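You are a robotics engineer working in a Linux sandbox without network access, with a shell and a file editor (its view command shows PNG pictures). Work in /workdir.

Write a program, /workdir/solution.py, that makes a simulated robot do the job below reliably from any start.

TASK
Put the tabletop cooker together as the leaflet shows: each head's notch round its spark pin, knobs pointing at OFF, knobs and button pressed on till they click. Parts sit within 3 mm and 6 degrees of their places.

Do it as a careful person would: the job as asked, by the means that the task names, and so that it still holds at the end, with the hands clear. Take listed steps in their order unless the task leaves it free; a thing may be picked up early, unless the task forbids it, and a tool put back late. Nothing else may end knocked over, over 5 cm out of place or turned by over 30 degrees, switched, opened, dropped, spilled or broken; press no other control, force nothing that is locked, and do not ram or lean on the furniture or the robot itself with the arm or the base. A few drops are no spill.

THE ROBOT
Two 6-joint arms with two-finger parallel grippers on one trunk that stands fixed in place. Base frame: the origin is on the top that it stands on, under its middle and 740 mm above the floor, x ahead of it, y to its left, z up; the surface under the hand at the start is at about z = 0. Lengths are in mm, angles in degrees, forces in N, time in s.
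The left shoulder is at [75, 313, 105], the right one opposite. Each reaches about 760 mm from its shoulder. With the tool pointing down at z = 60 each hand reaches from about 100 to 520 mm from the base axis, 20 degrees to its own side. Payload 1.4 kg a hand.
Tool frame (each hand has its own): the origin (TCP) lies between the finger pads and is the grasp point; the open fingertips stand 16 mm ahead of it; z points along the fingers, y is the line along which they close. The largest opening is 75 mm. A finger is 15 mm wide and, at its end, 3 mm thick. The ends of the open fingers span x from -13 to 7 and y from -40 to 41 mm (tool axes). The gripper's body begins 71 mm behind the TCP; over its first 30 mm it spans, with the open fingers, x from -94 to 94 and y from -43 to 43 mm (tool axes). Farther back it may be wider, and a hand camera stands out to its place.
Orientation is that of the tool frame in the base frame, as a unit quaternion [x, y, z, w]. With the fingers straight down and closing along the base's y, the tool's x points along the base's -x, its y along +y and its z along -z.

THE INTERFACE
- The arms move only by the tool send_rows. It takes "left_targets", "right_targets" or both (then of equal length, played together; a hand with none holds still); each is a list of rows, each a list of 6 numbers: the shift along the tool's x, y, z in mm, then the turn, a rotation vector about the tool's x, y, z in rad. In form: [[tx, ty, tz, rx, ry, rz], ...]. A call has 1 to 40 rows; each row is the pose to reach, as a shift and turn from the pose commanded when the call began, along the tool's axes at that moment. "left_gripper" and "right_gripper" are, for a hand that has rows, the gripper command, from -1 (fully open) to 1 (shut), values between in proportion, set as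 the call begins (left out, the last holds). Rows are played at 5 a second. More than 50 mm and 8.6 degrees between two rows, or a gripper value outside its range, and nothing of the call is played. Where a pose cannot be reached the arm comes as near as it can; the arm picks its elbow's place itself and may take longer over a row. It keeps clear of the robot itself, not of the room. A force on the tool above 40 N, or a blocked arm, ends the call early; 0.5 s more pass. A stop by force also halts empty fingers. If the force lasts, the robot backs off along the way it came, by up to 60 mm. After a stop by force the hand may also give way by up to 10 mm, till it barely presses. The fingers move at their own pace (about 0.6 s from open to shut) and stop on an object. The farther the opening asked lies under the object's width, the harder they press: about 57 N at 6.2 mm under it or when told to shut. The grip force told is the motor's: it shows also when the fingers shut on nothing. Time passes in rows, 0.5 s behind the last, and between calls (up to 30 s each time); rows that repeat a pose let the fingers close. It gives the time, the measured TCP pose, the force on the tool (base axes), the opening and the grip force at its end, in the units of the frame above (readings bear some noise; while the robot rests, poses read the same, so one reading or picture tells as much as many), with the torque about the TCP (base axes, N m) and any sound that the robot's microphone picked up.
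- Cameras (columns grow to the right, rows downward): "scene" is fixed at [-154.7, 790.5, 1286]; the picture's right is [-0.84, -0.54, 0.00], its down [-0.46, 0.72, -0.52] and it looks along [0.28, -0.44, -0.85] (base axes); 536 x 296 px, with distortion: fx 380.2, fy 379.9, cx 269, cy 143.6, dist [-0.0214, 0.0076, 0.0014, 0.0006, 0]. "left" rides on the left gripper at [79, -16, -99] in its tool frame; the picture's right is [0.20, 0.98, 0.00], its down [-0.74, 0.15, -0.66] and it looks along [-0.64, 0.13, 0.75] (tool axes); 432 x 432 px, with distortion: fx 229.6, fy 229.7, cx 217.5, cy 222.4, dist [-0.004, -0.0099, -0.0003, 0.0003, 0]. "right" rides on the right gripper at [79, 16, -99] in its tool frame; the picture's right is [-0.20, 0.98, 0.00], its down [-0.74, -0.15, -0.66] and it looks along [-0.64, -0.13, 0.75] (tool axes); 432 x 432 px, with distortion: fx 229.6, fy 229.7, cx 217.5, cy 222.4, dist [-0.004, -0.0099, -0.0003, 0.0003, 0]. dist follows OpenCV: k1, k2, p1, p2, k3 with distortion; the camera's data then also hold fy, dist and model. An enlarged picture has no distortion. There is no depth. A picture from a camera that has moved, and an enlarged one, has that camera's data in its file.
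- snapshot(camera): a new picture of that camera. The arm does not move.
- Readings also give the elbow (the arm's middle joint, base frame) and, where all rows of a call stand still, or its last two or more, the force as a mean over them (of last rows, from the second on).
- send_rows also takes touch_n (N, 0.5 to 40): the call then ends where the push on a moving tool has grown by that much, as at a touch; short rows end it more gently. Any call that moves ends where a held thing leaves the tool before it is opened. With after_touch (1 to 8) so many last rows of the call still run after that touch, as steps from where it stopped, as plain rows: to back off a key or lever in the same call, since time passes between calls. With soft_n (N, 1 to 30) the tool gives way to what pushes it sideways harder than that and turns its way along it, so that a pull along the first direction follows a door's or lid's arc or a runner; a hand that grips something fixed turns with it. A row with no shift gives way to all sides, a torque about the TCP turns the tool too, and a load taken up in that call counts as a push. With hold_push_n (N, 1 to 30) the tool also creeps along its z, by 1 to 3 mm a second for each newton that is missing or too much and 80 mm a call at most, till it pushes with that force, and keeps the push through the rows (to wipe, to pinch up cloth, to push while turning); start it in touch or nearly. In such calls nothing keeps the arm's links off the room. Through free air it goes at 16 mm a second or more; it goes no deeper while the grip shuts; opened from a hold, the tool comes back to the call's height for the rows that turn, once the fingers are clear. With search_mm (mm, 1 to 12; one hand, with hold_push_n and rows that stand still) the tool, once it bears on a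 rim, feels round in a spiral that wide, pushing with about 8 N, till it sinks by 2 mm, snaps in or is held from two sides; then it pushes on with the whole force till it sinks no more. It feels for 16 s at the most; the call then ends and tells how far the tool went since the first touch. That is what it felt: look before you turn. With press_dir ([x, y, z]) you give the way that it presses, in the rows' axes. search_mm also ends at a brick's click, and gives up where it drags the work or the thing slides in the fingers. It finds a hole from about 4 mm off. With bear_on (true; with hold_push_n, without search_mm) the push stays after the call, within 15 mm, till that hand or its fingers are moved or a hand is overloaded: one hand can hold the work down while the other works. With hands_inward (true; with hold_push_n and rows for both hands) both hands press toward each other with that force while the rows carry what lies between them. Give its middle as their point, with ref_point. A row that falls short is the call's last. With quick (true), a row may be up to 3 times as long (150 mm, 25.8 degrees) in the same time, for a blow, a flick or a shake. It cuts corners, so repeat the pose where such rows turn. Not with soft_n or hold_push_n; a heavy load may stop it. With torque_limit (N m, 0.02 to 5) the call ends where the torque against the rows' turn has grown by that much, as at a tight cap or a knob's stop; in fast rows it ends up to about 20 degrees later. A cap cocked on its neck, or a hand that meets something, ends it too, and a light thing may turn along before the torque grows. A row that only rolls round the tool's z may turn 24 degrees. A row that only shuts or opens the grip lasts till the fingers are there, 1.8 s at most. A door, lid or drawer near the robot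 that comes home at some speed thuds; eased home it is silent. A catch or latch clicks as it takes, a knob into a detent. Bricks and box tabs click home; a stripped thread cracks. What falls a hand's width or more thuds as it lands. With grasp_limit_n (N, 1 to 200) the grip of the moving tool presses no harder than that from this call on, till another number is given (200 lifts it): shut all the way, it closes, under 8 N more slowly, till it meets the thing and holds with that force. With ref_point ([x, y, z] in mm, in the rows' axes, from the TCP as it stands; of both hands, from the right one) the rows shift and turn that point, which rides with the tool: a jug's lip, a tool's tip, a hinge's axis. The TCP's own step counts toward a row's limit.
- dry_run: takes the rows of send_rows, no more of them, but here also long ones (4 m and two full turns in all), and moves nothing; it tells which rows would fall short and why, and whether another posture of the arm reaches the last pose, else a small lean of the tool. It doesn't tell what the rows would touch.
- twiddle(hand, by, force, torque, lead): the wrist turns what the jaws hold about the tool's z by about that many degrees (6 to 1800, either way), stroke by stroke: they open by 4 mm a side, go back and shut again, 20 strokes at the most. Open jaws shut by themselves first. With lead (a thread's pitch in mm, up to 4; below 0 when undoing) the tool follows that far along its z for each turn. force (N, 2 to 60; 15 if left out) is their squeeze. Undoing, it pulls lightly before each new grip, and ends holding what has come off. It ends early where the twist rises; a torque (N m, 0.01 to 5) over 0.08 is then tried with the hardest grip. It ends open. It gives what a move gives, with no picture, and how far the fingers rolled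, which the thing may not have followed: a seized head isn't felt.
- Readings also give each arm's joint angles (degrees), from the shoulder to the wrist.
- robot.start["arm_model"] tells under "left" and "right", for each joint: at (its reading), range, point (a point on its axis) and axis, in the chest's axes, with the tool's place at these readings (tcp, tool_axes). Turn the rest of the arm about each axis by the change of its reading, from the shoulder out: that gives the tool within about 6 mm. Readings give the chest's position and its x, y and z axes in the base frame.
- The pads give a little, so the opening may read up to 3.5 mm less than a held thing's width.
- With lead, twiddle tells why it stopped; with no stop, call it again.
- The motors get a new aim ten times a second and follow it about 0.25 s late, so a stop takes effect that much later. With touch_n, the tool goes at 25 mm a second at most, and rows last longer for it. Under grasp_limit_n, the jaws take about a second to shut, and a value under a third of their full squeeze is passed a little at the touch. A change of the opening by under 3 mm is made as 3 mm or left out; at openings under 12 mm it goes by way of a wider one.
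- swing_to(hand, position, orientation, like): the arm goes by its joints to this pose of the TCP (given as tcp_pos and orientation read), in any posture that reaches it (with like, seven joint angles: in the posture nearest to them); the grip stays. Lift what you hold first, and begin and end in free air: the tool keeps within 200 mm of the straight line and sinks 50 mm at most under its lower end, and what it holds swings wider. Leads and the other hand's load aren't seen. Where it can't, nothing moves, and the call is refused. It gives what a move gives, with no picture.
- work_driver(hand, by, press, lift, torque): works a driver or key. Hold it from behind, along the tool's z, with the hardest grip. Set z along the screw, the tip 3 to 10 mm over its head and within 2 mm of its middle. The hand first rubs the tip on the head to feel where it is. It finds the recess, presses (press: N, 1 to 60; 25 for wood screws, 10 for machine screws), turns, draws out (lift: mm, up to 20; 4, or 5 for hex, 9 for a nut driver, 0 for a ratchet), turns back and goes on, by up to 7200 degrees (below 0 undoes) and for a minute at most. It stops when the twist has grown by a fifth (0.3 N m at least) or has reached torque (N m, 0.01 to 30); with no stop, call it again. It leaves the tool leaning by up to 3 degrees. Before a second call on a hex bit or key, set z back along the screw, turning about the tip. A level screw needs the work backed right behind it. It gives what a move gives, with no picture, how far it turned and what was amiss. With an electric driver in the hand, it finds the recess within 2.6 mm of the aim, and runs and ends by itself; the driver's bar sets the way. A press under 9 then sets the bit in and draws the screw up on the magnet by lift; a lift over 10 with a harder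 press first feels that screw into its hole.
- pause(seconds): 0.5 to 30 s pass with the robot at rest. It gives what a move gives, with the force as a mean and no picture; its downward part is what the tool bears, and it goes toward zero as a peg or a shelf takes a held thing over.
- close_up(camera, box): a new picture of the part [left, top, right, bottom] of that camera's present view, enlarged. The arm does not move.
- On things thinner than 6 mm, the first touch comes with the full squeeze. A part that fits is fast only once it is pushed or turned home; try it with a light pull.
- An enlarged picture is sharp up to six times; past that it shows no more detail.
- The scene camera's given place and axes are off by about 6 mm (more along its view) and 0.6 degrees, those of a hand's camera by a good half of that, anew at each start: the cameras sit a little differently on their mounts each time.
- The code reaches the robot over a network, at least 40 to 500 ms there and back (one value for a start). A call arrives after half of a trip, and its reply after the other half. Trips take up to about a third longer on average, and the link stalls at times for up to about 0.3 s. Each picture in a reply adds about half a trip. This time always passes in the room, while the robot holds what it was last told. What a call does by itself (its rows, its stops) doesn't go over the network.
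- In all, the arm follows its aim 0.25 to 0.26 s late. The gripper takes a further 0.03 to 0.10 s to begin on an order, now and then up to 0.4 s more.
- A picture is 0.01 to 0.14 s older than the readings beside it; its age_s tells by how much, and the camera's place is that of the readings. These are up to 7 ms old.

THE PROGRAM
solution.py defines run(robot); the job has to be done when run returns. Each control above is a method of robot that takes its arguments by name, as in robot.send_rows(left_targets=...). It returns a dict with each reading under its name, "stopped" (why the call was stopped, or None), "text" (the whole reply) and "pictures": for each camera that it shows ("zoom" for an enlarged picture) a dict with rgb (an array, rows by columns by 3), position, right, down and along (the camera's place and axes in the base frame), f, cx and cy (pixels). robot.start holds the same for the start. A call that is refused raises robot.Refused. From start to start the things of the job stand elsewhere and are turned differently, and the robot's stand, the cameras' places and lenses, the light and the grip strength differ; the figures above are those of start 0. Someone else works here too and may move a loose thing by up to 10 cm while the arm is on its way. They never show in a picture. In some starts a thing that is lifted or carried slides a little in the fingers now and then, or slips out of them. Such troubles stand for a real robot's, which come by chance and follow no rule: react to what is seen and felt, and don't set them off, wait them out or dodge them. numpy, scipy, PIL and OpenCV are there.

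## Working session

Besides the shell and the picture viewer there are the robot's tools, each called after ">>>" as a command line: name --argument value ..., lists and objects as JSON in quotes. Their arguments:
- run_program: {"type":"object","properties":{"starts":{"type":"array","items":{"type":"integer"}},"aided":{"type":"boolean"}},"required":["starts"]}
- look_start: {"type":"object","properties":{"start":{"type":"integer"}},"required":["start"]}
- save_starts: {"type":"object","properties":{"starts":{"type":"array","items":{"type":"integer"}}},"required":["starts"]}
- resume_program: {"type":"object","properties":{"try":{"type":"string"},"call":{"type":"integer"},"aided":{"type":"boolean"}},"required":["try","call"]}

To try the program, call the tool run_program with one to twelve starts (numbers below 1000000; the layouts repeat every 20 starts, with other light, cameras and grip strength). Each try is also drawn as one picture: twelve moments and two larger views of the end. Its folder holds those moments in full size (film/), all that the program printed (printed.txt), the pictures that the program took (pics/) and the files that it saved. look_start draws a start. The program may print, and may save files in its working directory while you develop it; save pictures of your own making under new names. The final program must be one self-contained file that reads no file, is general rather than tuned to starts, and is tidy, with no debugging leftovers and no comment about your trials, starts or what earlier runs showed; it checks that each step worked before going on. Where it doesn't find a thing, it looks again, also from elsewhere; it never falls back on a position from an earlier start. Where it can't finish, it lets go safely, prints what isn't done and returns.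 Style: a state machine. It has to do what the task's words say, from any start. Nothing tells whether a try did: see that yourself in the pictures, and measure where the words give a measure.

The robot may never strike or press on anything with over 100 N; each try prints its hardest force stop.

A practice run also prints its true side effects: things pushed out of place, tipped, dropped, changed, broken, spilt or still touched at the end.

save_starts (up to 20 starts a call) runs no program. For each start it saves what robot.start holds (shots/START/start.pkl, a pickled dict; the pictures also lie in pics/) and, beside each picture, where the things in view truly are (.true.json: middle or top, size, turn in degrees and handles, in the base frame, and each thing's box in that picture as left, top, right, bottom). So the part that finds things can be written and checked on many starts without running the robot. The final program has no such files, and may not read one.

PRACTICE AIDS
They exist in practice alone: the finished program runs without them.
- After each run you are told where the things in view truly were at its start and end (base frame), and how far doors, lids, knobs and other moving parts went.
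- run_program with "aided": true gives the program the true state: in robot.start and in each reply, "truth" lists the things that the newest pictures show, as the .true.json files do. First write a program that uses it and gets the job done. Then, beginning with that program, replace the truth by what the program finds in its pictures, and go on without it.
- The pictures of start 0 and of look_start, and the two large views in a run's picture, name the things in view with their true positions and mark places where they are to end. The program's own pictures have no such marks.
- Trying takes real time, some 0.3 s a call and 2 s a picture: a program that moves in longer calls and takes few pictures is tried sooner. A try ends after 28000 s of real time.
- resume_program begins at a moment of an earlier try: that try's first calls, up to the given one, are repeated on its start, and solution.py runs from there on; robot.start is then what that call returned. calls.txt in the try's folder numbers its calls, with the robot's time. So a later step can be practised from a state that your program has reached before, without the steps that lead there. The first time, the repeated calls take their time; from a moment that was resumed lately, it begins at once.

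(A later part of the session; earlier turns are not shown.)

```bash
cd /workdir; cat src/d_vision.py src/e_plan.py src/f_arm.py
```

```text
# ---------------------------------------------------------------- fitting models to pictures


class View:
    """A picture, the pose of its camera, and the pixels that the camera's own hand covers."""

    def __init__(self, picture, camera, own=()):
        self.picture, self.rgb, self.camera = picture, picture["rgb"], camera
        self.focal = np.array([picture["f"], picture.get("fy", picture["f"])])
        self.centre = np.array([picture["cx"], picture["cy"]]) - 0.5
        self.dist, self.shrunken = picture.get("dist"), {}
        self.size = np.array(self.rgb.shape[1::-1])
        self.tone = cv2.GaussianBlur(self.rgb.astype(np.float32), (0, 0), 0.7)
        self.grain = max(0.5, float(np.median(norm(self.tone[2:] - self.tone[:-2], axis=2))) / 4)
        covered = np.zeros(self.rgb.shape[:2], np.uint8)
        for corners in own:
            outline = cv2.convexHull(self.project(corners).round().astype(np.int32))
            cv2.fillConvexPoly(covered, outline, 1)
        rim = 2 * int(2 + self.focal[0] / 200) + 1
        self.covered = cv2.dilate(covered, np.ones((rim, rim), np.uint8)) > 0

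    def project(self, points):
        p = (np.asarray(points, float) - self.camera[:3, 3]) @ self.camera[:3, :3]
        xy = p[..., :2] / np.maximum(p[..., 2:], 1.0)
        if self.dist is not None:
            k1, k2, p1, p2 = self.dist[:4]
            x, y = xy[..., 0], xy[..., 1]
            r2 = np.minimum(x * x + y * y, 2.5)
            xy = xy * (1 + k1 * r2 + k2 * r2 * r2)[..., None] + np.stack(
                [2 * p1 * x * y + p2 * (r2 + 2 * x * x), p1 * (r2 + 2 * y * y) + 2 * p2 * x * y], -1)
        return xy * self.focal + self.centre

    def shows(self, uv):
        inside = ((uv > 3) & (uv < self.size - 4)).all(-1)
        at = np.clip(uv, 0, self.size - 1).astype(int)
        return inside & ~self.covered[at[..., 1], at[..., 0]]

    def colours(self, uv):
        uv = np.clip(uv, -1, self.size).astype(np.float32)
        return cv2.remap(self.tone, uv[..., 0], uv[..., 1], cv2.INTER_CUBIC,
                         borderMode=cv2.BORDER_REPLICATE).reshape(uv.shape[:-1] + (3,))

    def slopes(self, shrink):
        """The gradients along columns and rows of each colour of the shrunken picture."""
        if shrink not in self.shrunken:
            small = cv2.resize(self.tone, None, fx=1 / shrink, fy=1 / shrink, interpolation=cv2.INTER_AREA)
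            small = np.log(cv2.GaussianBlur(small, (0, 0), 0.9) + 15)
            free = cv2.resize(np.uint8(~self.covered), small.shape[1::-1], interpolation=cv2.INTER_NEAREST)
            free = cv2.erode(free, np.ones((3, 3), np.uint8))
            self.shrunken[shrink] = np.array([cv2.Sobel(small, -1, *order).transpose(2, 0, 1) * free / 8
                                              for order in ((1, 0), (0, 1))])
        return self.shrunken[shrink]

    def scale(self, point):
        """Pixels to the mm at a point."""
        return self.focal[0] / max((point - self.camera[:3, 3]) @ self.camera[:3, 2], 20.0)


class Outline:
    """The edge points of a model that a view should show. Of dark solids, only the silhouette."""

    def __init__(self, view, solids, where, others=()):
        eye = apply(inv(where), view.camera[:3, 3])
        edges = [solid.edges(eye) for solid in solids]
        points, tangents = (np.vstack(part) for part in zip(*edges))
        dark = np.concatenate([np.full(len(e[0]), s.dark) for e, s in zip(edges, solids)])
        keep = view.shows(view.project(apply(where, points)))
        points, tangents, dark = points[keep], tangents[keep], dark[keep]

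        reach = norm(points - eye, axis=1)
        side = unit(np.cross(points - eye, tangents))
        rays = [unit(points - eye + side * s) for s in (0.04, -0.04)]
        black = [first_hit([s for s in solids if s.dark], eye, r) for r in rays]
        light = [first_hit([s for s in solids if not s.dark], eye, r) for r in rays]
        keep = np.minimum(black, light).max(0) > reach - 0.4
        keep &= ~dark | (np.isinf(black[0]) != np.isinf(black[1]))
        side[np.isinf(black[1])] *= -1
        for (blockers, at), aside in itertools.product(others, (-1.5, 1.5)):
            to = inv(at) @ where
            origin = apply(to, eye)
            rays = unit(apply(to, points + side * aside) - origin)
            black = first_hit([s for s in blockers if s.dark], origin, rays)
            light = first_hit([s for s in blockers if not s.dark], origin, rays)
            keep &= (np.minimum(black, light) > reach - 3) & (~dark | np.isinf(black))

        self.view, self.points, self.dark = view, points[keep], dark[keep]
        self.uv = view.project(apply(where, self.points))
        along = unit(view.project(apply(where, self.points + 0.1 * tangents[keep])) - self.uv)
        outward = view.project(apply(where, self.points + 0.1 * side[keep])) - self.uv
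        self.normals = np.c_[along[:, 1], -along[:, 0]]
        self.normals *= np.sign((outward * self.normals).sum(1))[:, None]

    def crossings(self, reach, most=6):
        """For each point, where edges cross its normal within the reach, and how clear they are."""
        steps = np.arange(-int(reach + 3), int(reach + 3) + 0.1, 0.5)
        line = self.uv[:, None] + self.normals[:, None] * steps[:, None]
        along = np.c_[-self.normals[:, 1], self.normals[:, 0]][:, None]
        profile = sum(self.view.colours(line + along * k) for k in (-2.4, -0.8, 0.8, 2.4)) / 4
        slope = profile[:, 2:] - profile[:, :-2]
        slope = np.where(self.dark[:, None], np.maximum(slope.mean(2) + slope.max(2), 0) / 2, norm(slope, axis=2) / 1.73)
        before, peak, after = slope[:, :-2], slope[:, 1:-1], slope[:, 2:]
        place = steps[2:-2] + 0.25 * (before - after) / np.minimum(before - 2 * peak + after, -1e-6)
        peak = np.where((peak > before) & (peak >= after), peak, 0)
        order = np.argsort(-peak, axis=1)[:, :most]
        peak, place = np.take_along_axis(peak, order, 1), np.take_along_axis(place, order, 1)
        faint = np.maximum(3 * self.view.grain, peak[:, :1] * np.where(self.dark, 0.3, 0.06)[:, None])
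        return np.where(peak > 0, place, 0), peak ** 2 / (peak ** 2 + faint ** 2)

    def agreement(self):
        """The share of the outline that lies on edges as it stands."""
        if len(self.uv) < 6:
            return 0.0
        place, clear = self.crossings(4)
        return (clear / (1 + (place / 2) ** 4)).max(1).mean()

    def best_slide(self, reach):
        """The shift in pixels, within the reach, that lays the outline best on edges, and its score."""
        shrink = max(1.0, round(reach / 11) / 2)
        span, stride = int(np.ceil(reach / shrink)), 1 + len(self.uv) // 200
        slopes = np.pad(self.view.slopes(shrink), ((0, 0), (0, 0), (span, span + 2), (span, span + 2)))
        total, cells = 0.0, ((self.uv[::stride] + 0.5) / shrink).astype(int)
        for (u, v), (nx, ny), dark in zip(cells, self.normals[::stride].tolist(), self.dark[::stride]):
            gx, gy = slopes[..., v:v + 2 * span + 1, u:u + 2 * span + 1]
            across, along = gx * nx + gy * ny, abs(gx * ny - gy * nx).sum(0)
            across = across.sum(0) if dark else abs(across).sum(0)
            total = total + across / (abs(across) + 2 * along + (0.3 if dark else 0.09))
        v, u = np.unravel_index(total.argmax(), total.shape)
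        return np.array([u - span, v - span]) * shrink, total.max() / len(cells)


SHARP = (2.0, 1.0, 0.4)
Fit = collections.namedtuple("Fit", "pose support count doubt")


def slide(view, solids, where, reach, others=()):
    """The pose shifted across the view, by at most reach mm, to where it matches best, and its score."""
    outline = Outline(view, solids, where, others)
    if len(outline.uv) < 10:
        return where, 0.0
    scale = view.scale(apply(where, outline.points.mean(0)))
    pixels, score = outline.best_slide(reach * scale)
    return shift(*view.camera[:3, :2] @ pixels / scale) @ where, score


def fit(views, solids, start, leeway, others=(), prior=None, blur=(2.5, 1.0, 0.4)):
    """Refine a model's pose against the edges in the views.

    leeway gives the standard deviations about the prior pose. Each round scatters many guesses by
    its blur (mm), pulls each onto the nearest edges and keeps the best. The result tells the share
    of the outline that lies on edges (support), its number of points and the pose's covariance.
    """
    result = Fit(start, 0.0, 0, np.diag(leeway ** 2))
    prior, stiffness = start if prior is None else prior, np.diag(leeway ** -2.0)
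    scatter = np.random.default_rng(0).normal(size=(40, 6)) * np.linspace(0, 0.7, 40)[:, None]
    for mm in blur:
        where, rows = result.pose, []
        for view in views:
            outline = Outline(view, solids, where, others)
            if len(outline.uv) >= 6:
                scale = view.scale(apply(where, outline.points.mean(0)))
                fine = max(0.55, 0.11 * scale)
                place, clear = outline.crossings(3 * mm * scale)
                moved = [view.project(apply(nudge(where, step), outline.points)) for step in np.eye(6) * 1e-4]
                jacobian = ((moved - outline.uv) * outline.normals).sum(2).T / 1e-4
                rows.append((jacobian / fine, place / fine, clear, np.full(len(place), max(1.0, mm * scale / fine))))
        if not rows:
            return result._replace(support=0.0, count=0)
        jacobian, place, clear, coarse = (np.concatenate(part) for part in zip(*rows))
        place, clear, back = place.T.astype(np.float32), clear.T.astype(np.float32), between(where, prior)
        products = (jacobian[:, :, None] * jacobian[:, None]).reshape(-1, 36)
        reach = np.linalg.inv((coarse ** -2 @ products).reshape(6, 6) / len(coarse) + stiffness / 2)
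        steps = scatter @ np.linalg.cholesky((reach + reach.T) / 2).T
        for share in (0.6, 0.45, 0.3, 0.2, 0.12, 0.0, 0.0):
            width = np.maximum(1.2, share * coarse).astype(np.float32)
            miss = (place[:, None] - (steps @ jacobian.T).astype(np.float32)) / width
            weight = clear[:, None] / (1 + miss * miss) ** 2 / width ** 2
            hessian = (weight.sum(0) @ products).reshape(-1, 6, 6) + stiffness
            pull = (weight * place[:, None]).sum(0) @ jacobian + stiffness @ back
            steps = np.linalg.solve(hessian, pull[..., None])[..., 0]
        hits = (clear[:, None] / (1 + (miss / 1.2) ** 4)).max(0).sum(1)
        best = np.argmax(hits - (((steps - back) / leeway) ** 2).sum(1))
        result = Fit(nudge(where, steps[best]), hits[best] / len(coarse), len(coarse), np.linalg.inv(hessian[best]))
    return result


def fits_near(views, solids, guesses, reach, leeway, others=(), blur=(3.0, 2.0, 1.0, 0.4), prior=None):
    """Fits that begin within reach mm of the likeliest of the guesses, the best first."""
    starts = sorted((slide(views[0], solids, guess, reach, others) for guess in guesses), key=lambda s: -s[1])
    fits = [fit(views, solids, start, leeway, others, prior, blur) for start, _ in starts[:8]]
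    return sorted(fits, key=lambda found: -found.support * found.count / (found.count + 10))


# ---------------------------------------------------------------- the table seen from above

CELL, CORNER, CELLS = 2.0, np.array([-40.0, -600.0]), (400, 700)
GRID = np.dstack([np.moveaxis(np.indices(CELLS), 0, 2) * CELL + CORNER, np.zeros(CELLS)])


def cell_of(points):
    index = np.clip(((np.asarray(points)[..., :2] - CORNER) / CELL).round().astype(int), 0, np.array(CELLS) - 1)
    return index[..., 0], index[..., 1]


def patch(radius):
    """The x and y of the cells in a square round the origin."""
    half = int(radius / CELL)
    return np.mgrid[-half:half + 1, -half:half + 1] * CELL


def disc(radius, hole=-1.0):
    distance = np.hypot(*patch(radius))
    return ((distance <= radius) & (distance > hole)).astype(np.uint8)


def mean_over(image, mask):
    return cv2.filter2D(image.astype(np.float32), -1, (mask / mask.sum()).astype(np.float32))


def from_above(view, height):
    """The picture laid on the grid at a height, and the cells that it shows."""
    points = GRID + UP * height
    rays, uv = unit(points - view.camera[:3, 3]), view.project(points)
    shown = view.shows(uv) & (rays @ view.camera[:3, 2] > 0.55) & (rays[..., 2] < -0.42)
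    return np.maximum(view.colours(uv), 0) + 6, shown


def peaks(score, apart, least, most):
    """The best cells of a map of scores, at least so many mm apart."""
    score, found = score.astype(np.float32), []
    while len(found) < most and score.max() > least:
        found.append(np.unravel_index(score.argmax(), score.shape))
        cv2.circle(score, (int(found[-1][1]), int(found[-1][0])), int(apart / CELL), least, -1)
    return found


def cooker_guesses(view):
    """Poses at which dark spots on a light ground make the pattern of the cooker's sockets."""
    colours, shown = from_above(view, TOP + 3)
    light = np.log(colours.mean(2))
    spots = np.clip(cv2.erode(light, disc(19, 16)) - mean_over(light, disc(7)), 0, 0.7)
    spots = cv2.GaussianBlur(cv2.dilate(np.where(shown, spots, 0).astype(np.float32), disc(6)), (0, 0), 1.0)
    yaws = np.arange(-30, 31, 2)
    scores = np.array([sum(np.roll(spots, -(socket / CELL).round().astype(int), (0, 1))
                           for socket in SOCKETS @ turn("z", yaw)[:2, :2].T) for yaw in yaws])
    return [shift(*GRID[cell] + UP * TOP) @ turn("z", yaws[scores.argmax(0)[cell]])
            for cell in peaks(scores.max(0), 30, 2.85, 3)]


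def heights_of(bodies, ground):
    """The ground's heights with the bodies, each given as (solids, pose), standing on it."""
    heights = ground.astype(np.float32)
    for solids, where in bodies:
        points = apply(where, skin(solids))
        (top, left), (bottom, right) = cell_of(points.min(0) - CELL), cell_of(points.max(0) + CELL)
        window = np.s_[top:bottom + 1, left:right + 1]
        eye = points.mean(0) + UP * 2e4
        rays = unit(GRID[window].reshape(-1, 3) - eye)
        depth = first_hit(solids, apply(inv(where), eye), rays @ where[:3, :3])
        heights[window] = np.maximum(heights[window], (eye[2] + depth * rays[:, 2]).reshape(heights[window].shape))
    return heights


class Terrain:
    """What stands on the table, as a map of heights."""

    def __init__(self, bodies, ground):
        self.heights = heights_of(bodies, ground)
        self.widened = functools.lru_cache(maxsize=None)(lambda margin: cv2.dilate(self.heights, disc(margin)))

    def room(self, tools, shape, margin):
        """For each tool pose, how far the shape stays above all that is within the margin sideways."""
        tools = np.asarray(tools)
        points = shape @ tools[..., :3, :3].swapaxes(-1, -2) + tools[..., None, :3, 3]
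        return (points[..., 2] - self.widened(margin)[cell_of(points)]).min(-1)


# ---------------------------------------------------------------- the arms


class Setback(Exception):
    """A step did not work out."""


class Arm:
    """Kinematics. The joints, in degrees, are yaw, shoulder, elbow, wrist, sway and roll."""

    def __init__(self, model, chest):
        used = [0, 1, 3, 4, 5, 6]
        points, axes = np.array(model["point"])[used], unit(np.array(model["axis"])[used])
        crossing = points[4] + axes[4] * ((points[5] - points[4]) @ axes[4])
        links = np.diff([*points[1:4], crossing], axis=0)
        self.base = np.r_[points[0, :2], points[1, 2]] + chest
        self.offset, self.lengths = norm(points[1, :2] - points[0, :2]), norm(links, axis=1)
        self.tip = np.array(model["tool_axes"]) @ (model["tcp"] - crossing)
        crank = np.degrees(np.arccos(unit(links[0]) @ unit(links[1]))) - model["at"][3]
        self.limits = np.array(model["range"])[used] + np.array([0, 0, crank, -crank, -90, 0])[:, None]
        self.limits[0], self.limits[1:3, 0] = (-110, 110), (-42, 12)

    def tool_at(self, joints):
        m = pose(at=self.base) @ turn("z", joints[0]) @ shift(x=self.offset)
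        for angle, length in zip(joints[1:4], self.lengths):
            m = m @ turn("y", angle) @ shift(z=length)
        return m @ turn("x", joints[4]) @ turn("z", joints[5]) @ pose(at=self.tip)

    def joints_for(self, tools):
        rot = tools[..., :3, :3]
        x, y, z = np.moveaxis(tools[..., :3, 3] - rot @ self.tip - self.base, -1, 0)
        yaw = np.arctan2(y, x)
        cos, sin = np.cos(yaw)[..., None], np.sin(yaw)[..., None]
        ahead, aside = cos * rot[..., 0, :] + sin * rot[..., 1, :], cos * rot[..., 1, :] - sin * rot[..., 0, :]
        dip = np.arctan2(ahead[..., 2], rot[..., 2, 2]) % (2 * np.pi)
        upper, fore, last = self.lengths
        out, up = np.hypot(x, y) - self.offset - last * np.sin(dip), z - last * np.cos(dip)
        elbow = np.arccos(np.clip((out ** 2 + up ** 2 - upper ** 2 - fore ** 2) / (2 * upper * fore), -1, 1))
        shoulder = np.arctan2(out, up) - np.arctan2(fore * np.sin(elbow), upper + fore * np.cos(elbow))
        sway, roll = -np.arcsin(np.clip(aside[..., 2], -1, 1)), np.arctan2(aside[..., 0], aside[..., 1])
        return np.degrees(np.stack([yaw, shoulder, elbow, dip - shoulder - elbow, sway, roll], -1))

    def slack(self, joints):
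        """About how many degrees the joints keep from their limits, and the hand from the arm's own foot."""
        angles = np.radians(joints.reshape(-1, 6))
        dips = angles[:, 1:4].cumsum(1)
        wrist = np.c_[self.offset + np.sin(dips) @ self.lengths, np.zeros(len(dips)), np.cos(dips) @ self.lengths]
        rot = Rotation.from_euler("YXZ", np.c_[dips[:, 2], angles[:, 4:]]).as_matrix()
        x, y, z = (wrist[..., None] + rot @ (self.tip + HAND_CORNERS).T).transpose(1, 0, 2)
        gap = norm([x, y, np.maximum(0, z - 85)], axis=0).min(1).reshape(joints.shape[:-1]) - 89
        return np.minimum(gap, np.minimum(joints - self.limits[:, 0], self.limits[:, 1] - joints).min(-1))

    def bearing(self, point):
        return np.degrees(np.arctan2(point[1] - self.base[1], point[0] - self.base[0]))


def pointing(yaw, lean):
    """The tool pointing down with its camera looking toward yaw, the fingers leaning that way."""
    return turn("z", yaw) @ turn("y", 180 - lean)


class Hand:
    """An arm with its gripper and camera. bias, drift and mount correct what the motors read."""

    def __init__(self, robot, side):
        self.robot, self.side = robot, side
        self.arm = Arm(robot.start["arm_model"][side], robot.start["chest position"])
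        self.outward = np.sign(self.arm.base[1])
        self.bias, self.drift = np.zeros(6), np.eye(4)
        self.clicked, self.failures = False, []
        self.read(robot.start)
        self.aim = self.joints
        self.lens = robot.start["pictures"][side]
        self.told_mount = self.mount = inv(self.tool) @ camera_of(self.lens)

    @property
    def tool(self):
        return self.tool_at(self.joints)

    def tool_at(self, joints):
        return self.drift @ self.arm.tool_at(joints + self.bias)

    def joints_for(self, tools):
        return self.arm.joints_for(inv(self.drift) @ np.asarray(tools)) - self.bias

    def correct(self, bias, offset):
        """Take on the joints' biases, and the offset that the tool has in the middle of its reach."""
        middle = np.array([0.0, 25, 60, 95, 0, 0])
        moved = between(self.arm.tool_at(middle), self.arm.tool_at(middle + bias))[:3]
        self.bias, self.drift = bias, pose(at=offset - moved)

    def slack(self, tools):
        return self.arm.slack(self.joints_for(tools)) - 2.0

    def failure(self, tool, reason):
        """A setback that is laid to the arm's posture, so that the next plan tries another."""
        self.failures.append(self.joints_for(tool))
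        return Setback(reason)

    def read(self, reply):
        rot = Rotation.from_quat(reply[f"{self.side}_orientation"]).as_matrix()
        self.joints = self.arm.joints_for(pose(rot, reply[f"{self.side}_tcp_pos"]))
        self.width, self.force = reply[f"{self.side}_gripper_width"], np.array(reply[f"{self.side}_contact_force"])
        self.clicked |= any(sound in str(reply.get("heard")) for sound in ("snap", "click"))
        return reply

    def play(self, tools, pace=35.0, gain=1.0, width=None, **options):
        """Move through the tool poses, by at most pace mm a row. Returns the last reply.

        The soft joints rest beside their aim; gain is the share of that gap that the move makes up for.
        """
        track = [self.aim + gain * (self.joints - self.aim)]
        for goal in self.joints_for(tools):
            way = [self.arm.tool_at(joints) for joints in np.linspace(track[-1], goal, 5)]
            steps = norm(np.reshape([between(a, b) for a, b in zip(way, way[1:])], (-1, 2, 3)), axis=2)
            count = 1 + int(len(steps) * (steps / [pace, np.radians(7.5)]).max())
            track.extend(np.linspace(track[-1], goal, count + 1)[1:])
        for first in range(1, len(track), 40):
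            origin = inv(self.arm.tool_at(track[first - 1]))
            rows = [between(np.eye(4), origin @ self.arm.tool_at(joints)).tolist() for joints in track[first:first + 40]]
            options[f"{self.side}_targets"] = rows
            if width is not None:
                options[f"{self.side}_gripper"] = float(np.clip(1 - 2 * width / OPEN, -1, 1))
            reply = self.read(self.robot.send_rows(**options))
            if reply["stopped"]:
                break
        self.aim = self.joints if reply["stopped"] or "hold_push_n" in options else track[-1]
        return reply

    def move(self, tools, pace=35.0, gain=1.0, **options):
        """A move that nothing should stop."""
        stopped = self.play(tools, pace, gain, **options)["stopped"]
        if stopped:
            raise Setback(f"the {self.side} arm stopped: {stopped}")

    def reach(self, tool, within=1.0, tries=3, pace=12.0):
        """Move to a pose, and add what the soft joints leave undone."""
        for _ in range(tries):
            self.move([tool], pace, 0.7)
            if norm(between(self.tool, tool) / spread(within, within)) < 1:
                break

    def settle(self, tool):
        """Come down to a pose with every joint going the same way each time, to take up their play."""
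        self.move([self.tool_at(self.joints_for(tool) + [0.7, -0.8, -1.0, 3, 2, 2]), shift(z=4) @ tool,
                   shift(z=1.5) @ tool, tool], 8, 0.5)

    def grip(self, width):
        self.play([self.tool_at(self.aim)], gain=0, width=width)

    def look(self, point=None, radius=0.0):
        """A new picture: the whole view, or enlarged to the radius round a point."""
        if point is None:
            picture = self.robot.snapshot(camera=self.side)["pictures"][self.side]
        else:
            whole = View(self.lens, self.tool @ self.mount)
            ball = whole.project(point + radius * unit(np.array(list(itertools.product((-1, 0, 1), repeat=3)))))
            low, high = np.clip([ball.min(0), ball.max(0)], 0, whole.size)
            half = int(max((high - low).max(), whole.size[0] / 6) / 2)
            u, v = np.clip((low + high) / 2, half, whole.size - half).astype(int).tolist()
            reply = self.robot.close_up(camera=self.side, box=[u - half, v - half, u + half, v + half])
            picture = reply["pictures"]["zoom"]
        self.joints = self.arm.joints_for(camera_of(picture) @ inv(self.told_mount))
        return self.view_of(picture)

    def view_of(self, picture):
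        """The picture as the present calibration places it."""
        tool = self.tool_at(self.arm.joints_for(camera_of(picture) @ inv(self.told_mount)))
        own = [finger.corners for finger in fingers(round(self.width))] + [SLIDE_RAIL]
        return View(picture, tool @ self.mount, [apply(tool, corners) for corners in own])


def camera_of(picture):
    axes = np.c_[picture["right"], picture["down"], picture["along"]]
    return pose(Rotation.from_matrix(axes).as_matrix(), picture["position"])
```

```bash
cd /workdir; cat src/g_routes.py src/h_calib.py src/i_find.py src/j_moves.py
```

```text
# ---------------------------------------------------------------- getting about

# Places from which the table is surveyed: bearing, reach, height and lean.
LOOKOUTS = [(-50, 170, 160, 0), (-5, 170, 160, 0), (40, 170, 160, 0), (40, 240, 220, 15), (5, 240, 220, 15),
            (-30, 240, 220, 15), (-58, 240, 220, 15), (-20, 370, 205, 20), (15, 370, 205, 20)]


@functools.lru_cache(maxsize=None)
def hand_shape(width):
    return np.vstack([skin(fingers(round(width))), PALM + 5 * UP])


def rise(hand, tool, shape, level):
    """Poses from the tool's upward till the shape is above the level or the arm can go no higher."""
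    track = [tool]
    while apply(track[-1], shape)[:, 2].min() < level and len(track) < 50:
        ahead, aside, _ = turn("z", hand.arm.bearing(track[-1][:3, 3]))[:3, :3].T
        options = [nudge(track[-1], np.r_[5 * UP - back * ahead, -np.radians(lean) * aside])
                   for lean, back in ((0, 0), (0.5, 0), (1, 0), (1.5, 0), (2, 0), (1, 6), (0, 14))]
        fine = hand.slack(options) >= min(0.0, hand.slack(track[-1]))
        if not fine.any():
            break
        track.append(options[fine.argmax()])
    return track[:3:2] + track[5:-1:4] + track[-1:] if len(track) > 1 else track


def route(hand, goal, terrain, shape):
    """Poses that take the hand up, across at the lowest safe height, and down to the goal.

    Where the straight way across is barred, the hand draws in toward the arm's foot.
    """
    inward = [lookout(hand, hand.arm.bearing(end[:3, 3]) * hand.outward, 300, 190, 15) for end in (hand.tool, goal)]
    levels = range(20 if norm(between(hand.tool, goal)[:2]) < 40 else 68, 200, 8)
    for (margin, gap), via, level in itertools.product(((14, 12), (2, 3)), ([], inward), levels):
        up, down = rise(hand, hand.tool, shape, level), rise(hand, goal, shape, level)
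        stops = hand.joints_for([up[-1], *via, down[-1]])
        across = [hand.tool_at(joints) for ends in zip(stops, stops[1:]) for joints in np.linspace(*ends, 30)]
        if terrain.room(across, shape, margin).min() > gap:
            return up[1:] + via + down[::-1]
    raise Setback(f"no clear way for the {hand.side} hand")


def vantage(hand, terrain, point, radius, swing=0.0, lean=0.0):
    """A tool pose with a free view of the point, as near to the wished swing and lean as can be."""
    choices = np.array(list(itertools.product(range(-60, 61, 15), range(-10, 36, 5), (1, 1.2, 1.5, 1.9), (-0.45, -0.25))))
    tools = []
    for aside, ahead, far, row in choices:
        tool = pointing(hand.arm.bearing(point) + aside, ahead)
        sight = unit(np.array([0, row, 1])) * far * max(200.0, 3.1 * radius)
        tools.append(shift(*point - apply(tool @ hand.mount, sight)) @ tool)
    cost = abs(choices - [swing, lean, 1, -0.45]) @ [1 / 15, 1 / 8, 4, 8]
    cost[(hand.slack(tools) < 0) | (terrain.room(tools, hand_shape(OPEN), 14) < 15)] = np.inf
    return tools[cost.argmin()] if np.isfinite(cost.min()) else None


def lookout(hand, bearing, reach, height, lean):
    """A tool pose given from the arm's foot; the bearing counts toward the arm's own side."""
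    return shift(*hand.arm.base[:2]) @ turn("z", bearing * hand.outward) @ shift(reach, 0, height) @ pointing(0, lean)


# ---------------------------------------------------------------- calibration


def calibrate_mount(hand, pictures):
    """Find the camera's place on the hand from the outline of the open fingers."""
    views = [View(picture, hand.told_mount) for picture in pictures]
    sight = unit(hand.told_mount[:3, 3] - [0, 0, 10])
    found = fits_near(views, fingers(round(hand.width, 1), 2.0), [shift(*sight * depth) for depth in (-6, 0, 6)],
                      12, spread(6, 0.3))[0]
    dbg('mount', hand.side, ps(between(np.eye(4), found.pose)), found.support, found.count)  #DBG
    hand.mount = inv(found.pose) @ hand.told_mount
    return found.support


def calibrate_joints(hands, sightings, cooker):
    """Set the joints' biases so that all sightings agree on one level cooker, and return its pose.

    A sighting is (hand, joint readings, the cooker's pose in the camera's frame, its covariance).
    """
    weights = [np.linalg.cholesky(np.linalg.inv(4 * doubt + np.diag(spread(0.8, 0.2) ** 2))).T for *_, doubt in sightings]

    def adopt(x):
        for hand, errors in zip(hands, x[4:].reshape(-1, 9)):
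            hand.correct(errors[:6], errors[6:])
        return nudge(cooker, np.r_[x[:3], 0, 0, np.radians(x[3])])

    def misses(x):
        place = adopt(x)
        seen = [hand.tool_at(joints) @ hand.mount @ where for hand, joints, where, _ in sightings]
        return np.concatenate([weight @ between(place, where) for weight, where in zip(weights, seen)]
                              + [x[2:3] * 3, (x[4:].reshape(-1, 9) / [0.6, 0.8, 0.6, 3, 3, 3, 3, 3.5, 2.5]).ravel()])

    rough = least_squares(misses, np.zeros(4 + 9 * len(hands)), loss="soft_l1").x
    best = least_squares(misses, rough, loss="cauchy", f_scale=3.0).x
    dbg('joints', best[4:], pp(adopt(best)), 'miss', norm(misses(best)[:6 * len(sightings)].reshape(-1, 6), axis=1).max())  #DBG
    return adopt(best)


# ---------------------------------------------------------------- finding things on the table


def cells_under(where, half_x, half_y):
    return (abs(apply(inv(where), GRID)[..., :2]) < [half_x, half_y]).all(2)


class Overview:
    """Several views blended into one picture of the table and the cooker's top from above."""

    def __init__(self, views, cooker):
        self.cooker, self.on_cooker = cooker, cells_under(cooker, 120, 160)
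        self.level = np.where(self.on_cooker, TOP + 9, BOARD + 8)
        total, weights = 1e-9, 1e-9
        for view in views:
            colours, shown = from_above(view, self.level[..., None])
            eye = apply(inv(cooker), view.camera[:3, 3])
            rays = apply(inv(cooker), GRID[shown] + np.outer(self.level[shown], UP)) - eye
            shown[shown] = first_hit(CASING, eye, unit(rays)) > norm(rays, axis=1)
            weight = shown * unit(GRID - view.camera[:3, 3])[..., 2] ** 16
            total, weights = total + colours * weight[..., None], weights + weight[..., None]
        self.shown, self.colours = weights[..., 0] > 1e-7, np.log(total / weights).astype(np.float32)
        self.colours[~self.shown] = np.median(self.colours[self.shown], axis=0)
        red, green, blue = np.moveaxis(self.colours, 2, 0)
        self.light, self.warm = self.colours.max(2), red - blue
        self.red, self.yellow = red - green - np.maximum(green - blue, 0), green - blue - 1.5 * (red - green)
        wood = np.median(self.warm[self.shown & ~self.on_cooker & (GRID[..., 0] < cooker[0, 3] - 150)])
        self.pale = np.where(self.shown & ~self.on_cooker, self.warm < wood - 0.42, 0.3)

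    def pale_sheet(self, depth, width, yaw):
        """How well a pale rectangle fits round each cell, given as the middle of its near edge."""
        x, y = np.tensordot(turn("z", -yaw)[:2, :2], patch(np.hypot(depth, width / 2) + 20), 1)
        beyond = np.maximum(abs(x - depth / 2) - depth / 2, abs(y) - width / 2)
        return self.contrast(self.pale, abs(beyond + 8) < 8, abs(beyond - 8) < 8)

    def leaflet(self):
        """The pose of the middle of the leaflet's foot, behind the cooker."""
        score = np.where(cells_under(self.cooker @ shift(230), 115, 150), self.pale_sheet(100, 420, 0), -1)
        return shift(*GRID[peaks(score, 0, -2, 1)[0]])

    def ground(self):
        """The heights of the bare table and of the drying boards on it."""
        yaws, heights = range(-10, 11, 2), np.zeros(CELLS)
        scores = np.array([self.pale_sheet(320, 250, yaw) for yaw in yaws])
        for cell in peaks(scores.max(0), 300, 0.4, 2):
            heights[cells_under(shift(*GRID[cell]) @ turn("z", yaws[scores.argmax(0)[cell]]) @ shift(163), 161, 126)] = BOARD
        return heights

    def contrast(self, feature, inside, *outsides):
        return mean_over(feature, inside) - np.max([mean_over(feature, mask) for mask in outsides], axis=0)

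    def blob(self, feature, inside, clear):
        """How far the feature stands out in the mask from each quarter of a ring round it."""
        (x, y), ring = patch(clear + 6), disc(clear + 6, clear)
        around = np.sort([mean_over(feature, ring * (a > abs(b))) for a, b in ((x, y), (-x, y), (y, x), (-y, x))], 0)
        return mean_over(feature, inside) - around[2:].mean(0)

    def circle(self, radius):
        """How well edges run round each cell at the radius, up to 1."""
        gx, gy = (cv2.Sobel(self.colours, -1, *order) / 8 for order in ((0, 1), (1, 0)))
        edges = ((gx + 1j * gy) ** 2).sum(2)
        edges /= abs(edges) + 0.003
        (x, y), ring = patch(radius + 2.5), disc(radius + 2.5, radius - 2.5)
        kernel = ring * np.exp(2j * np.arctan2(y, x)) / ring.sum()
        return sum(cv2.filter2D(part(edges).copy(), -1, part(kernel).copy()) for part in (np.real, np.imag))

    def frames(self, yaws):
        scores = []
        for yaw in yaws:
            x, y = np.tensordot(turn("z", -yaw)[:2, :2], patch(100), 1)
            bars = [self.contrast(-self.light, *((abs(a - at) < 4) & (abs(b) < 48) for at in (58, 44, 72)))
                    for a, b in ((x, y), (-x, y), (y, x), (-y, x))]
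            scores.append(np.sort(bars, 0)[:2].mean(0))
        return np.array(scores)

    def guesses(self, kind, leaflet):
        """Poses at which a part of this kind may lie, the likeliest first."""
        yaws = np.zeros(CELLS)
        if kind is DRIP_RING:
            score = np.minimum(self.circle(53), self.circle(32))
        elif kind is HEAD:
            score = np.minimum(self.circle(28), self.blob(-self.light, disc(9), 16)) - np.maximum(
                self.contrast(self.yellow, disc(23, 17), disc(35, 29)), 0)
        elif kind is FLAME_RING:
            score = self.contrast(self.yellow, disc(23, 17), disc(10), disc(35, 29))
        elif kind is LID:
            score = self.blob(-self.light - 0.3 * np.maximum(self.warm, 0), disc(22, 12), 30)
            score = np.minimum(score, self.circle(26) + 0.2 * score)
        elif kind is SUPPORT:
            scores = self.frames(range(0, 90, 6))
            score, yaws = scores.max(0), 6 * scores.argmax(0)
        elif kind is KNOB:
            score = self.blob(-self.light, disc(15), 24) / 2
        else:
            score = self.blob(self.red, disc(9), 20) / 2
        seen = (mean_over(self.shown, disc(30)) > 0.85) & (GRID[..., 0] > 105) & ~cells_under(leaflet @ shift(310), 300, 210)
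        self.score = score  #DBG
        return [shift(*GRID[cell][:2], self.level[cell] - 9) @ turn("z", yaws[cell])
                for cell in peaks(np.where(seen, score, 0), 36, 0.12, 12)]


def cooker_near(view, guess, reach):
    """The fit of the cooker from a rough guess, in a view whose camera may be some degrees off."""
    guesses = [guess @ turn(axis, angle) for axis in "xyz" for angle in (-4, 4)]
    found = fits_near([view], FITTINGS, guesses, reach, spread(15, 4), blur=(4, 2.5, 1.2, 0.6))[0]
    return fit([view], FITTINGS, found.pose, spread(15, 4), blur=(2.5, 1.2, 0.6))


def mark_shown(view, kind, where):
    """How clearly the notch or pointer of a part at this pose shows."""
    if kind is KNOB:
        lines = [[(x, y, 27) for x in (6, 9, 12, 15)] for y in (0, -2.9, 2.9)]
        stripe, *sides = np.log(np.maximum(view.colours(view.project(apply(where, lines))).mean(2), 0) + 10)
        return np.clip(2 * (stripe - np.max(sides, 0)), 0, 1).mean()
    return Outline(view, kind.solids[-1:], where).agreement() if kind is HEAD else 1.0


def poses_of(view, kind, guess, others):
    """The ways in which a loose part may lie near the guess, the best first."""
    tilt = np.degrees(np.arcsin(min(BOARD / kind.radius, 0.42)))
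    tilted = [turn("z", way) @ turn("y", tilt) @ turn("z", -way) @ shift(z=-4) for way in range(0, 360, 60)]
    level = [shift(z=z) for z in (-10, -5, 0, 5)]
    yaws, middle = {KNOB: range(0, 180, 15), SUPPORT: (-6, -3, 0, 3, 6)}.get(kind, [0]), shift(z=kind.height / 2)
    fits = []
    for rests, most in ((level, 2), (tilted, 3)):
        guesses = [guess @ middle @ rest @ turn("z", yaw) @ inv(middle) for rest in rests for yaw in yaws]
        fits += fits_near([view], kind.solids, guesses, 18, spread(10, 8), others)[:most]
    for found in fits:
        yaws = {HEAD: range(0, 360, 3), KNOB: (0, 180)}.get(kind, [0])
        where = max((found.pose @ turn("z", yaw) for yaw in yaws), key=lambda m: mark_shown(view, kind, m))
        yield fit([view], kind.solids, where, spread(5, 5), others, blur=(1.5, 0.8, 0.4))


# ---------------------------------------------------------------- choosing how to move a part

GAP, STAND_OFF, DETOUR = 7.0, 32.0, 6.0

# A way to take a part to a goal: grasp is the tool's pose in the part's frame. Where room is short
# the open hand comes in with a cant to one side, and the part follows as the fingers shut.
Move = collections.namedtuple("Move", "cost hand hold grasp cant goal", defaults=[None] * 5)
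NO_MOVE = Move(np.inf)
CANTS = [shift(z=10 - abs(angle) / 7) @ turn("x", angle) @ shift(z=-10) for angle in (0, -5, 5, -10, 10)]


def opening(hold):
    return min(OPEN, hold.width + 2 * GAP)


@functools.lru_cache(maxsize=None)
def grasps(hold):
    """Tool poses in the part's frame, and a cost for each."""
    tools, costs = [], []
    for yaw, lean in itertools.product(hold.yaws, range(-60, 66, 5)):
        depth = hold.point[2] - hold.tips
        past = min(depth, (depth - 5.4 * abs(np.sin(np.radians(lean)))) / np.cos(np.radians(lean)))
        tools.append(turn("z", yaw) @ shift(*hold.point) @ pointing(0, lean) @ shift(z=past - 16))
        costs.append(abs(lean - 2) / 15 + max(0, lean - 20, -10 - lean) / 4 + hold.width / 15)
    return np.array(tools), np.array(costs)


def strain(hand, hold, tools, terrain, lift):
    """How awkward it is to stand at each tool pose and to rise from it; infinite where it can't be done."""
    slack = np.min([hand.slack(m) for m in (tools, shift(z=lift) @ tools, tools @ shift(z=-STAND_OFF))], axis=0)
    cost, able = np.full(slack.shape, np.inf), slack > 0
    if able.any():
        tight, wide = (terrain.room(tools[able], hand_shape(opening(hold)), margin) for margin in (2, 8))
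        joints = hand.joints_for(tools[able])
        _, shoulder, elbow, _, sway, roll = joints.T
        cramp = np.maximum(0, [(35 - elbow) / 10, (-25 - shoulder) / 5, (5 - slack[able]) / 2]).sum(0)
        brush = np.clip(-wide, 0, 3) + np.where(tight > -4, 3 * np.maximum(0, -tight), np.inf)
        again = sum(8 * (norm(joints - failed, axis=1) < 30) for failed in hand.failures)
        cost[able] = (sway / 15) ** 2 + (roll / 70) ** 2 + cramp + brush + again
    return cost


def excess_lean(grasp):
    """By how many degrees a grasp leans more than a hand can while it holds the part level."""
    lean = np.degrees(np.arctan2(-grasp[..., 2, 0], -grasp[..., 2, 2]))
    return lean - np.clip(lean, -22, 35)


def tipped(kind, grasp):
    """The pose in which a part is let go on a level spot."""
    where = pose(rot_of(grasp[:3, 1] * np.radians(excess_lean(grasp))))
    return shift(z=-apply(where, kind.skin)[:, 2].min()) @ where


def best_move(hands, kind, start, goals, terrain, onward=None):
    """The easiest move from the start to one of the goals: seats, or places of rest with their onward costs."""
    best, goals, resting = NO_MOVE, np.array(goals), onward is not None
    if resting:
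        holds, lift, care = kind.holds + kind.spare_holds, 25, 1
    else:
        holds, lift, care, onward = kind.holds, kind.entries[0] + 20, 2, 0
    for hand, hold in itertools.product(hands, holds):
        tools, cost = grasps(hold)
        takes = np.array([strain(hand, hold, start @ tools @ cant, terrain, 20) + tilt_of(cant) / 2
                          for cant in CANTS if tilt_of(cant) * hold.width < 400])
        cost = np.where(resting | (abs(excess_lean(tools)) < 1), cost + takes.min(0), np.inf)
        for i in np.argsort(cost):
            if cost[i] + np.min(onward) >= best.cost:
                break
            tip = tipped(kind, tools[i]) if resting else np.eye(4)
            total = cost[i] + onward + tip[2, 3] / 3 + care * strain(hand, hold, goals @ tip @ tools[i], terrain, lift)
            if total.min() < best.cost:
                best = Move(total.min(), hand, hold, tools[i], CANTS[takes[:, i].argmin()], goals[total.argmin()] @ tip)
    return best


def move_to_seat(hands, kind, start, seat, terrain):
    return best_move(hands, kind, start, [seat @ turn("z", yaw) for yaw in range(0, 360, kind.period or 15)], terrain)


def move_to_rest(hands, kind, start, seat, terrain, spots):
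    """The move to one of the free spots from which the part is then most easily seated."""
    @functools.lru_cache(maxsize=None)
    def onward(spot, yaw):
        cost = move_to_seat(hands, kind, spots[spot] @ turn("z", yaw), seat, terrain).cost
        return DETOUR + min(cost, 40 + norm(between(spots[spot], seat)[:2]) / 50)

    choices = list(itertools.product(range(len(spots)), range(0, 360, 30)))
    if not choices:
        return NO_MOVE
    return best_move(hands, kind, start, [spots[spot] @ turn("z", yaw) for spot, yaw in choices], terrain,
                     np.array([onward(spot, yaw % (kind.period or 30)) for spot, yaw in choices]))


def move_aside(move, kind, grasp, terrain, spots):
    """The move that puts a part down on a free spot as it is held now."""
    goals = np.array([spot @ turn("z", yaw) @ tipped(kind, grasp) for spot in spots for yaw in range(0, 360, 15)])
    cost = strain(move.hand, move.hold, goals.reshape(-1, 4, 4) @ grasp, terrain, 25)
    if not np.isfinite(cost).any():
        raise Setback(f"no free spot for the {kind.name}")
    cost += norm(goals[:, :2, 3] - move.hand.tool[:2, 3], axis=1) / 100
    return move._replace(grasp=grasp, goal=goals[cost.argmin()])


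def rested(kind, where, ground):
    """The pose of a part that was seen a little too low, raised to the ground."""
    points = apply(where, kind.skin)
    sunk = (cv2.erode(ground, disc(8))[cell_of(points)] - points[:, 2]).max()
    return shift(z=np.clip(sunk, 0, 7)) @ where


def free_spots(terrain, cooker, radius):
    """Level places with room for a part: on the boards, and on the table before the cooker."""
    spots = []
    for level, area in ((BOARD, True), (0.0, cells_under(cooker @ shift(-190), 70, 160) & (GRID[..., 0] > 90))):
        room = cv2.distanceTransform(np.uint8((terrain.heights == level) & area), cv2.DIST_L2, 5) * CELL
        spots += [shift(*GRID[cell] + UP * level) for cell in peaks(room, 55, radius + 10, 14)]
    return spots
```

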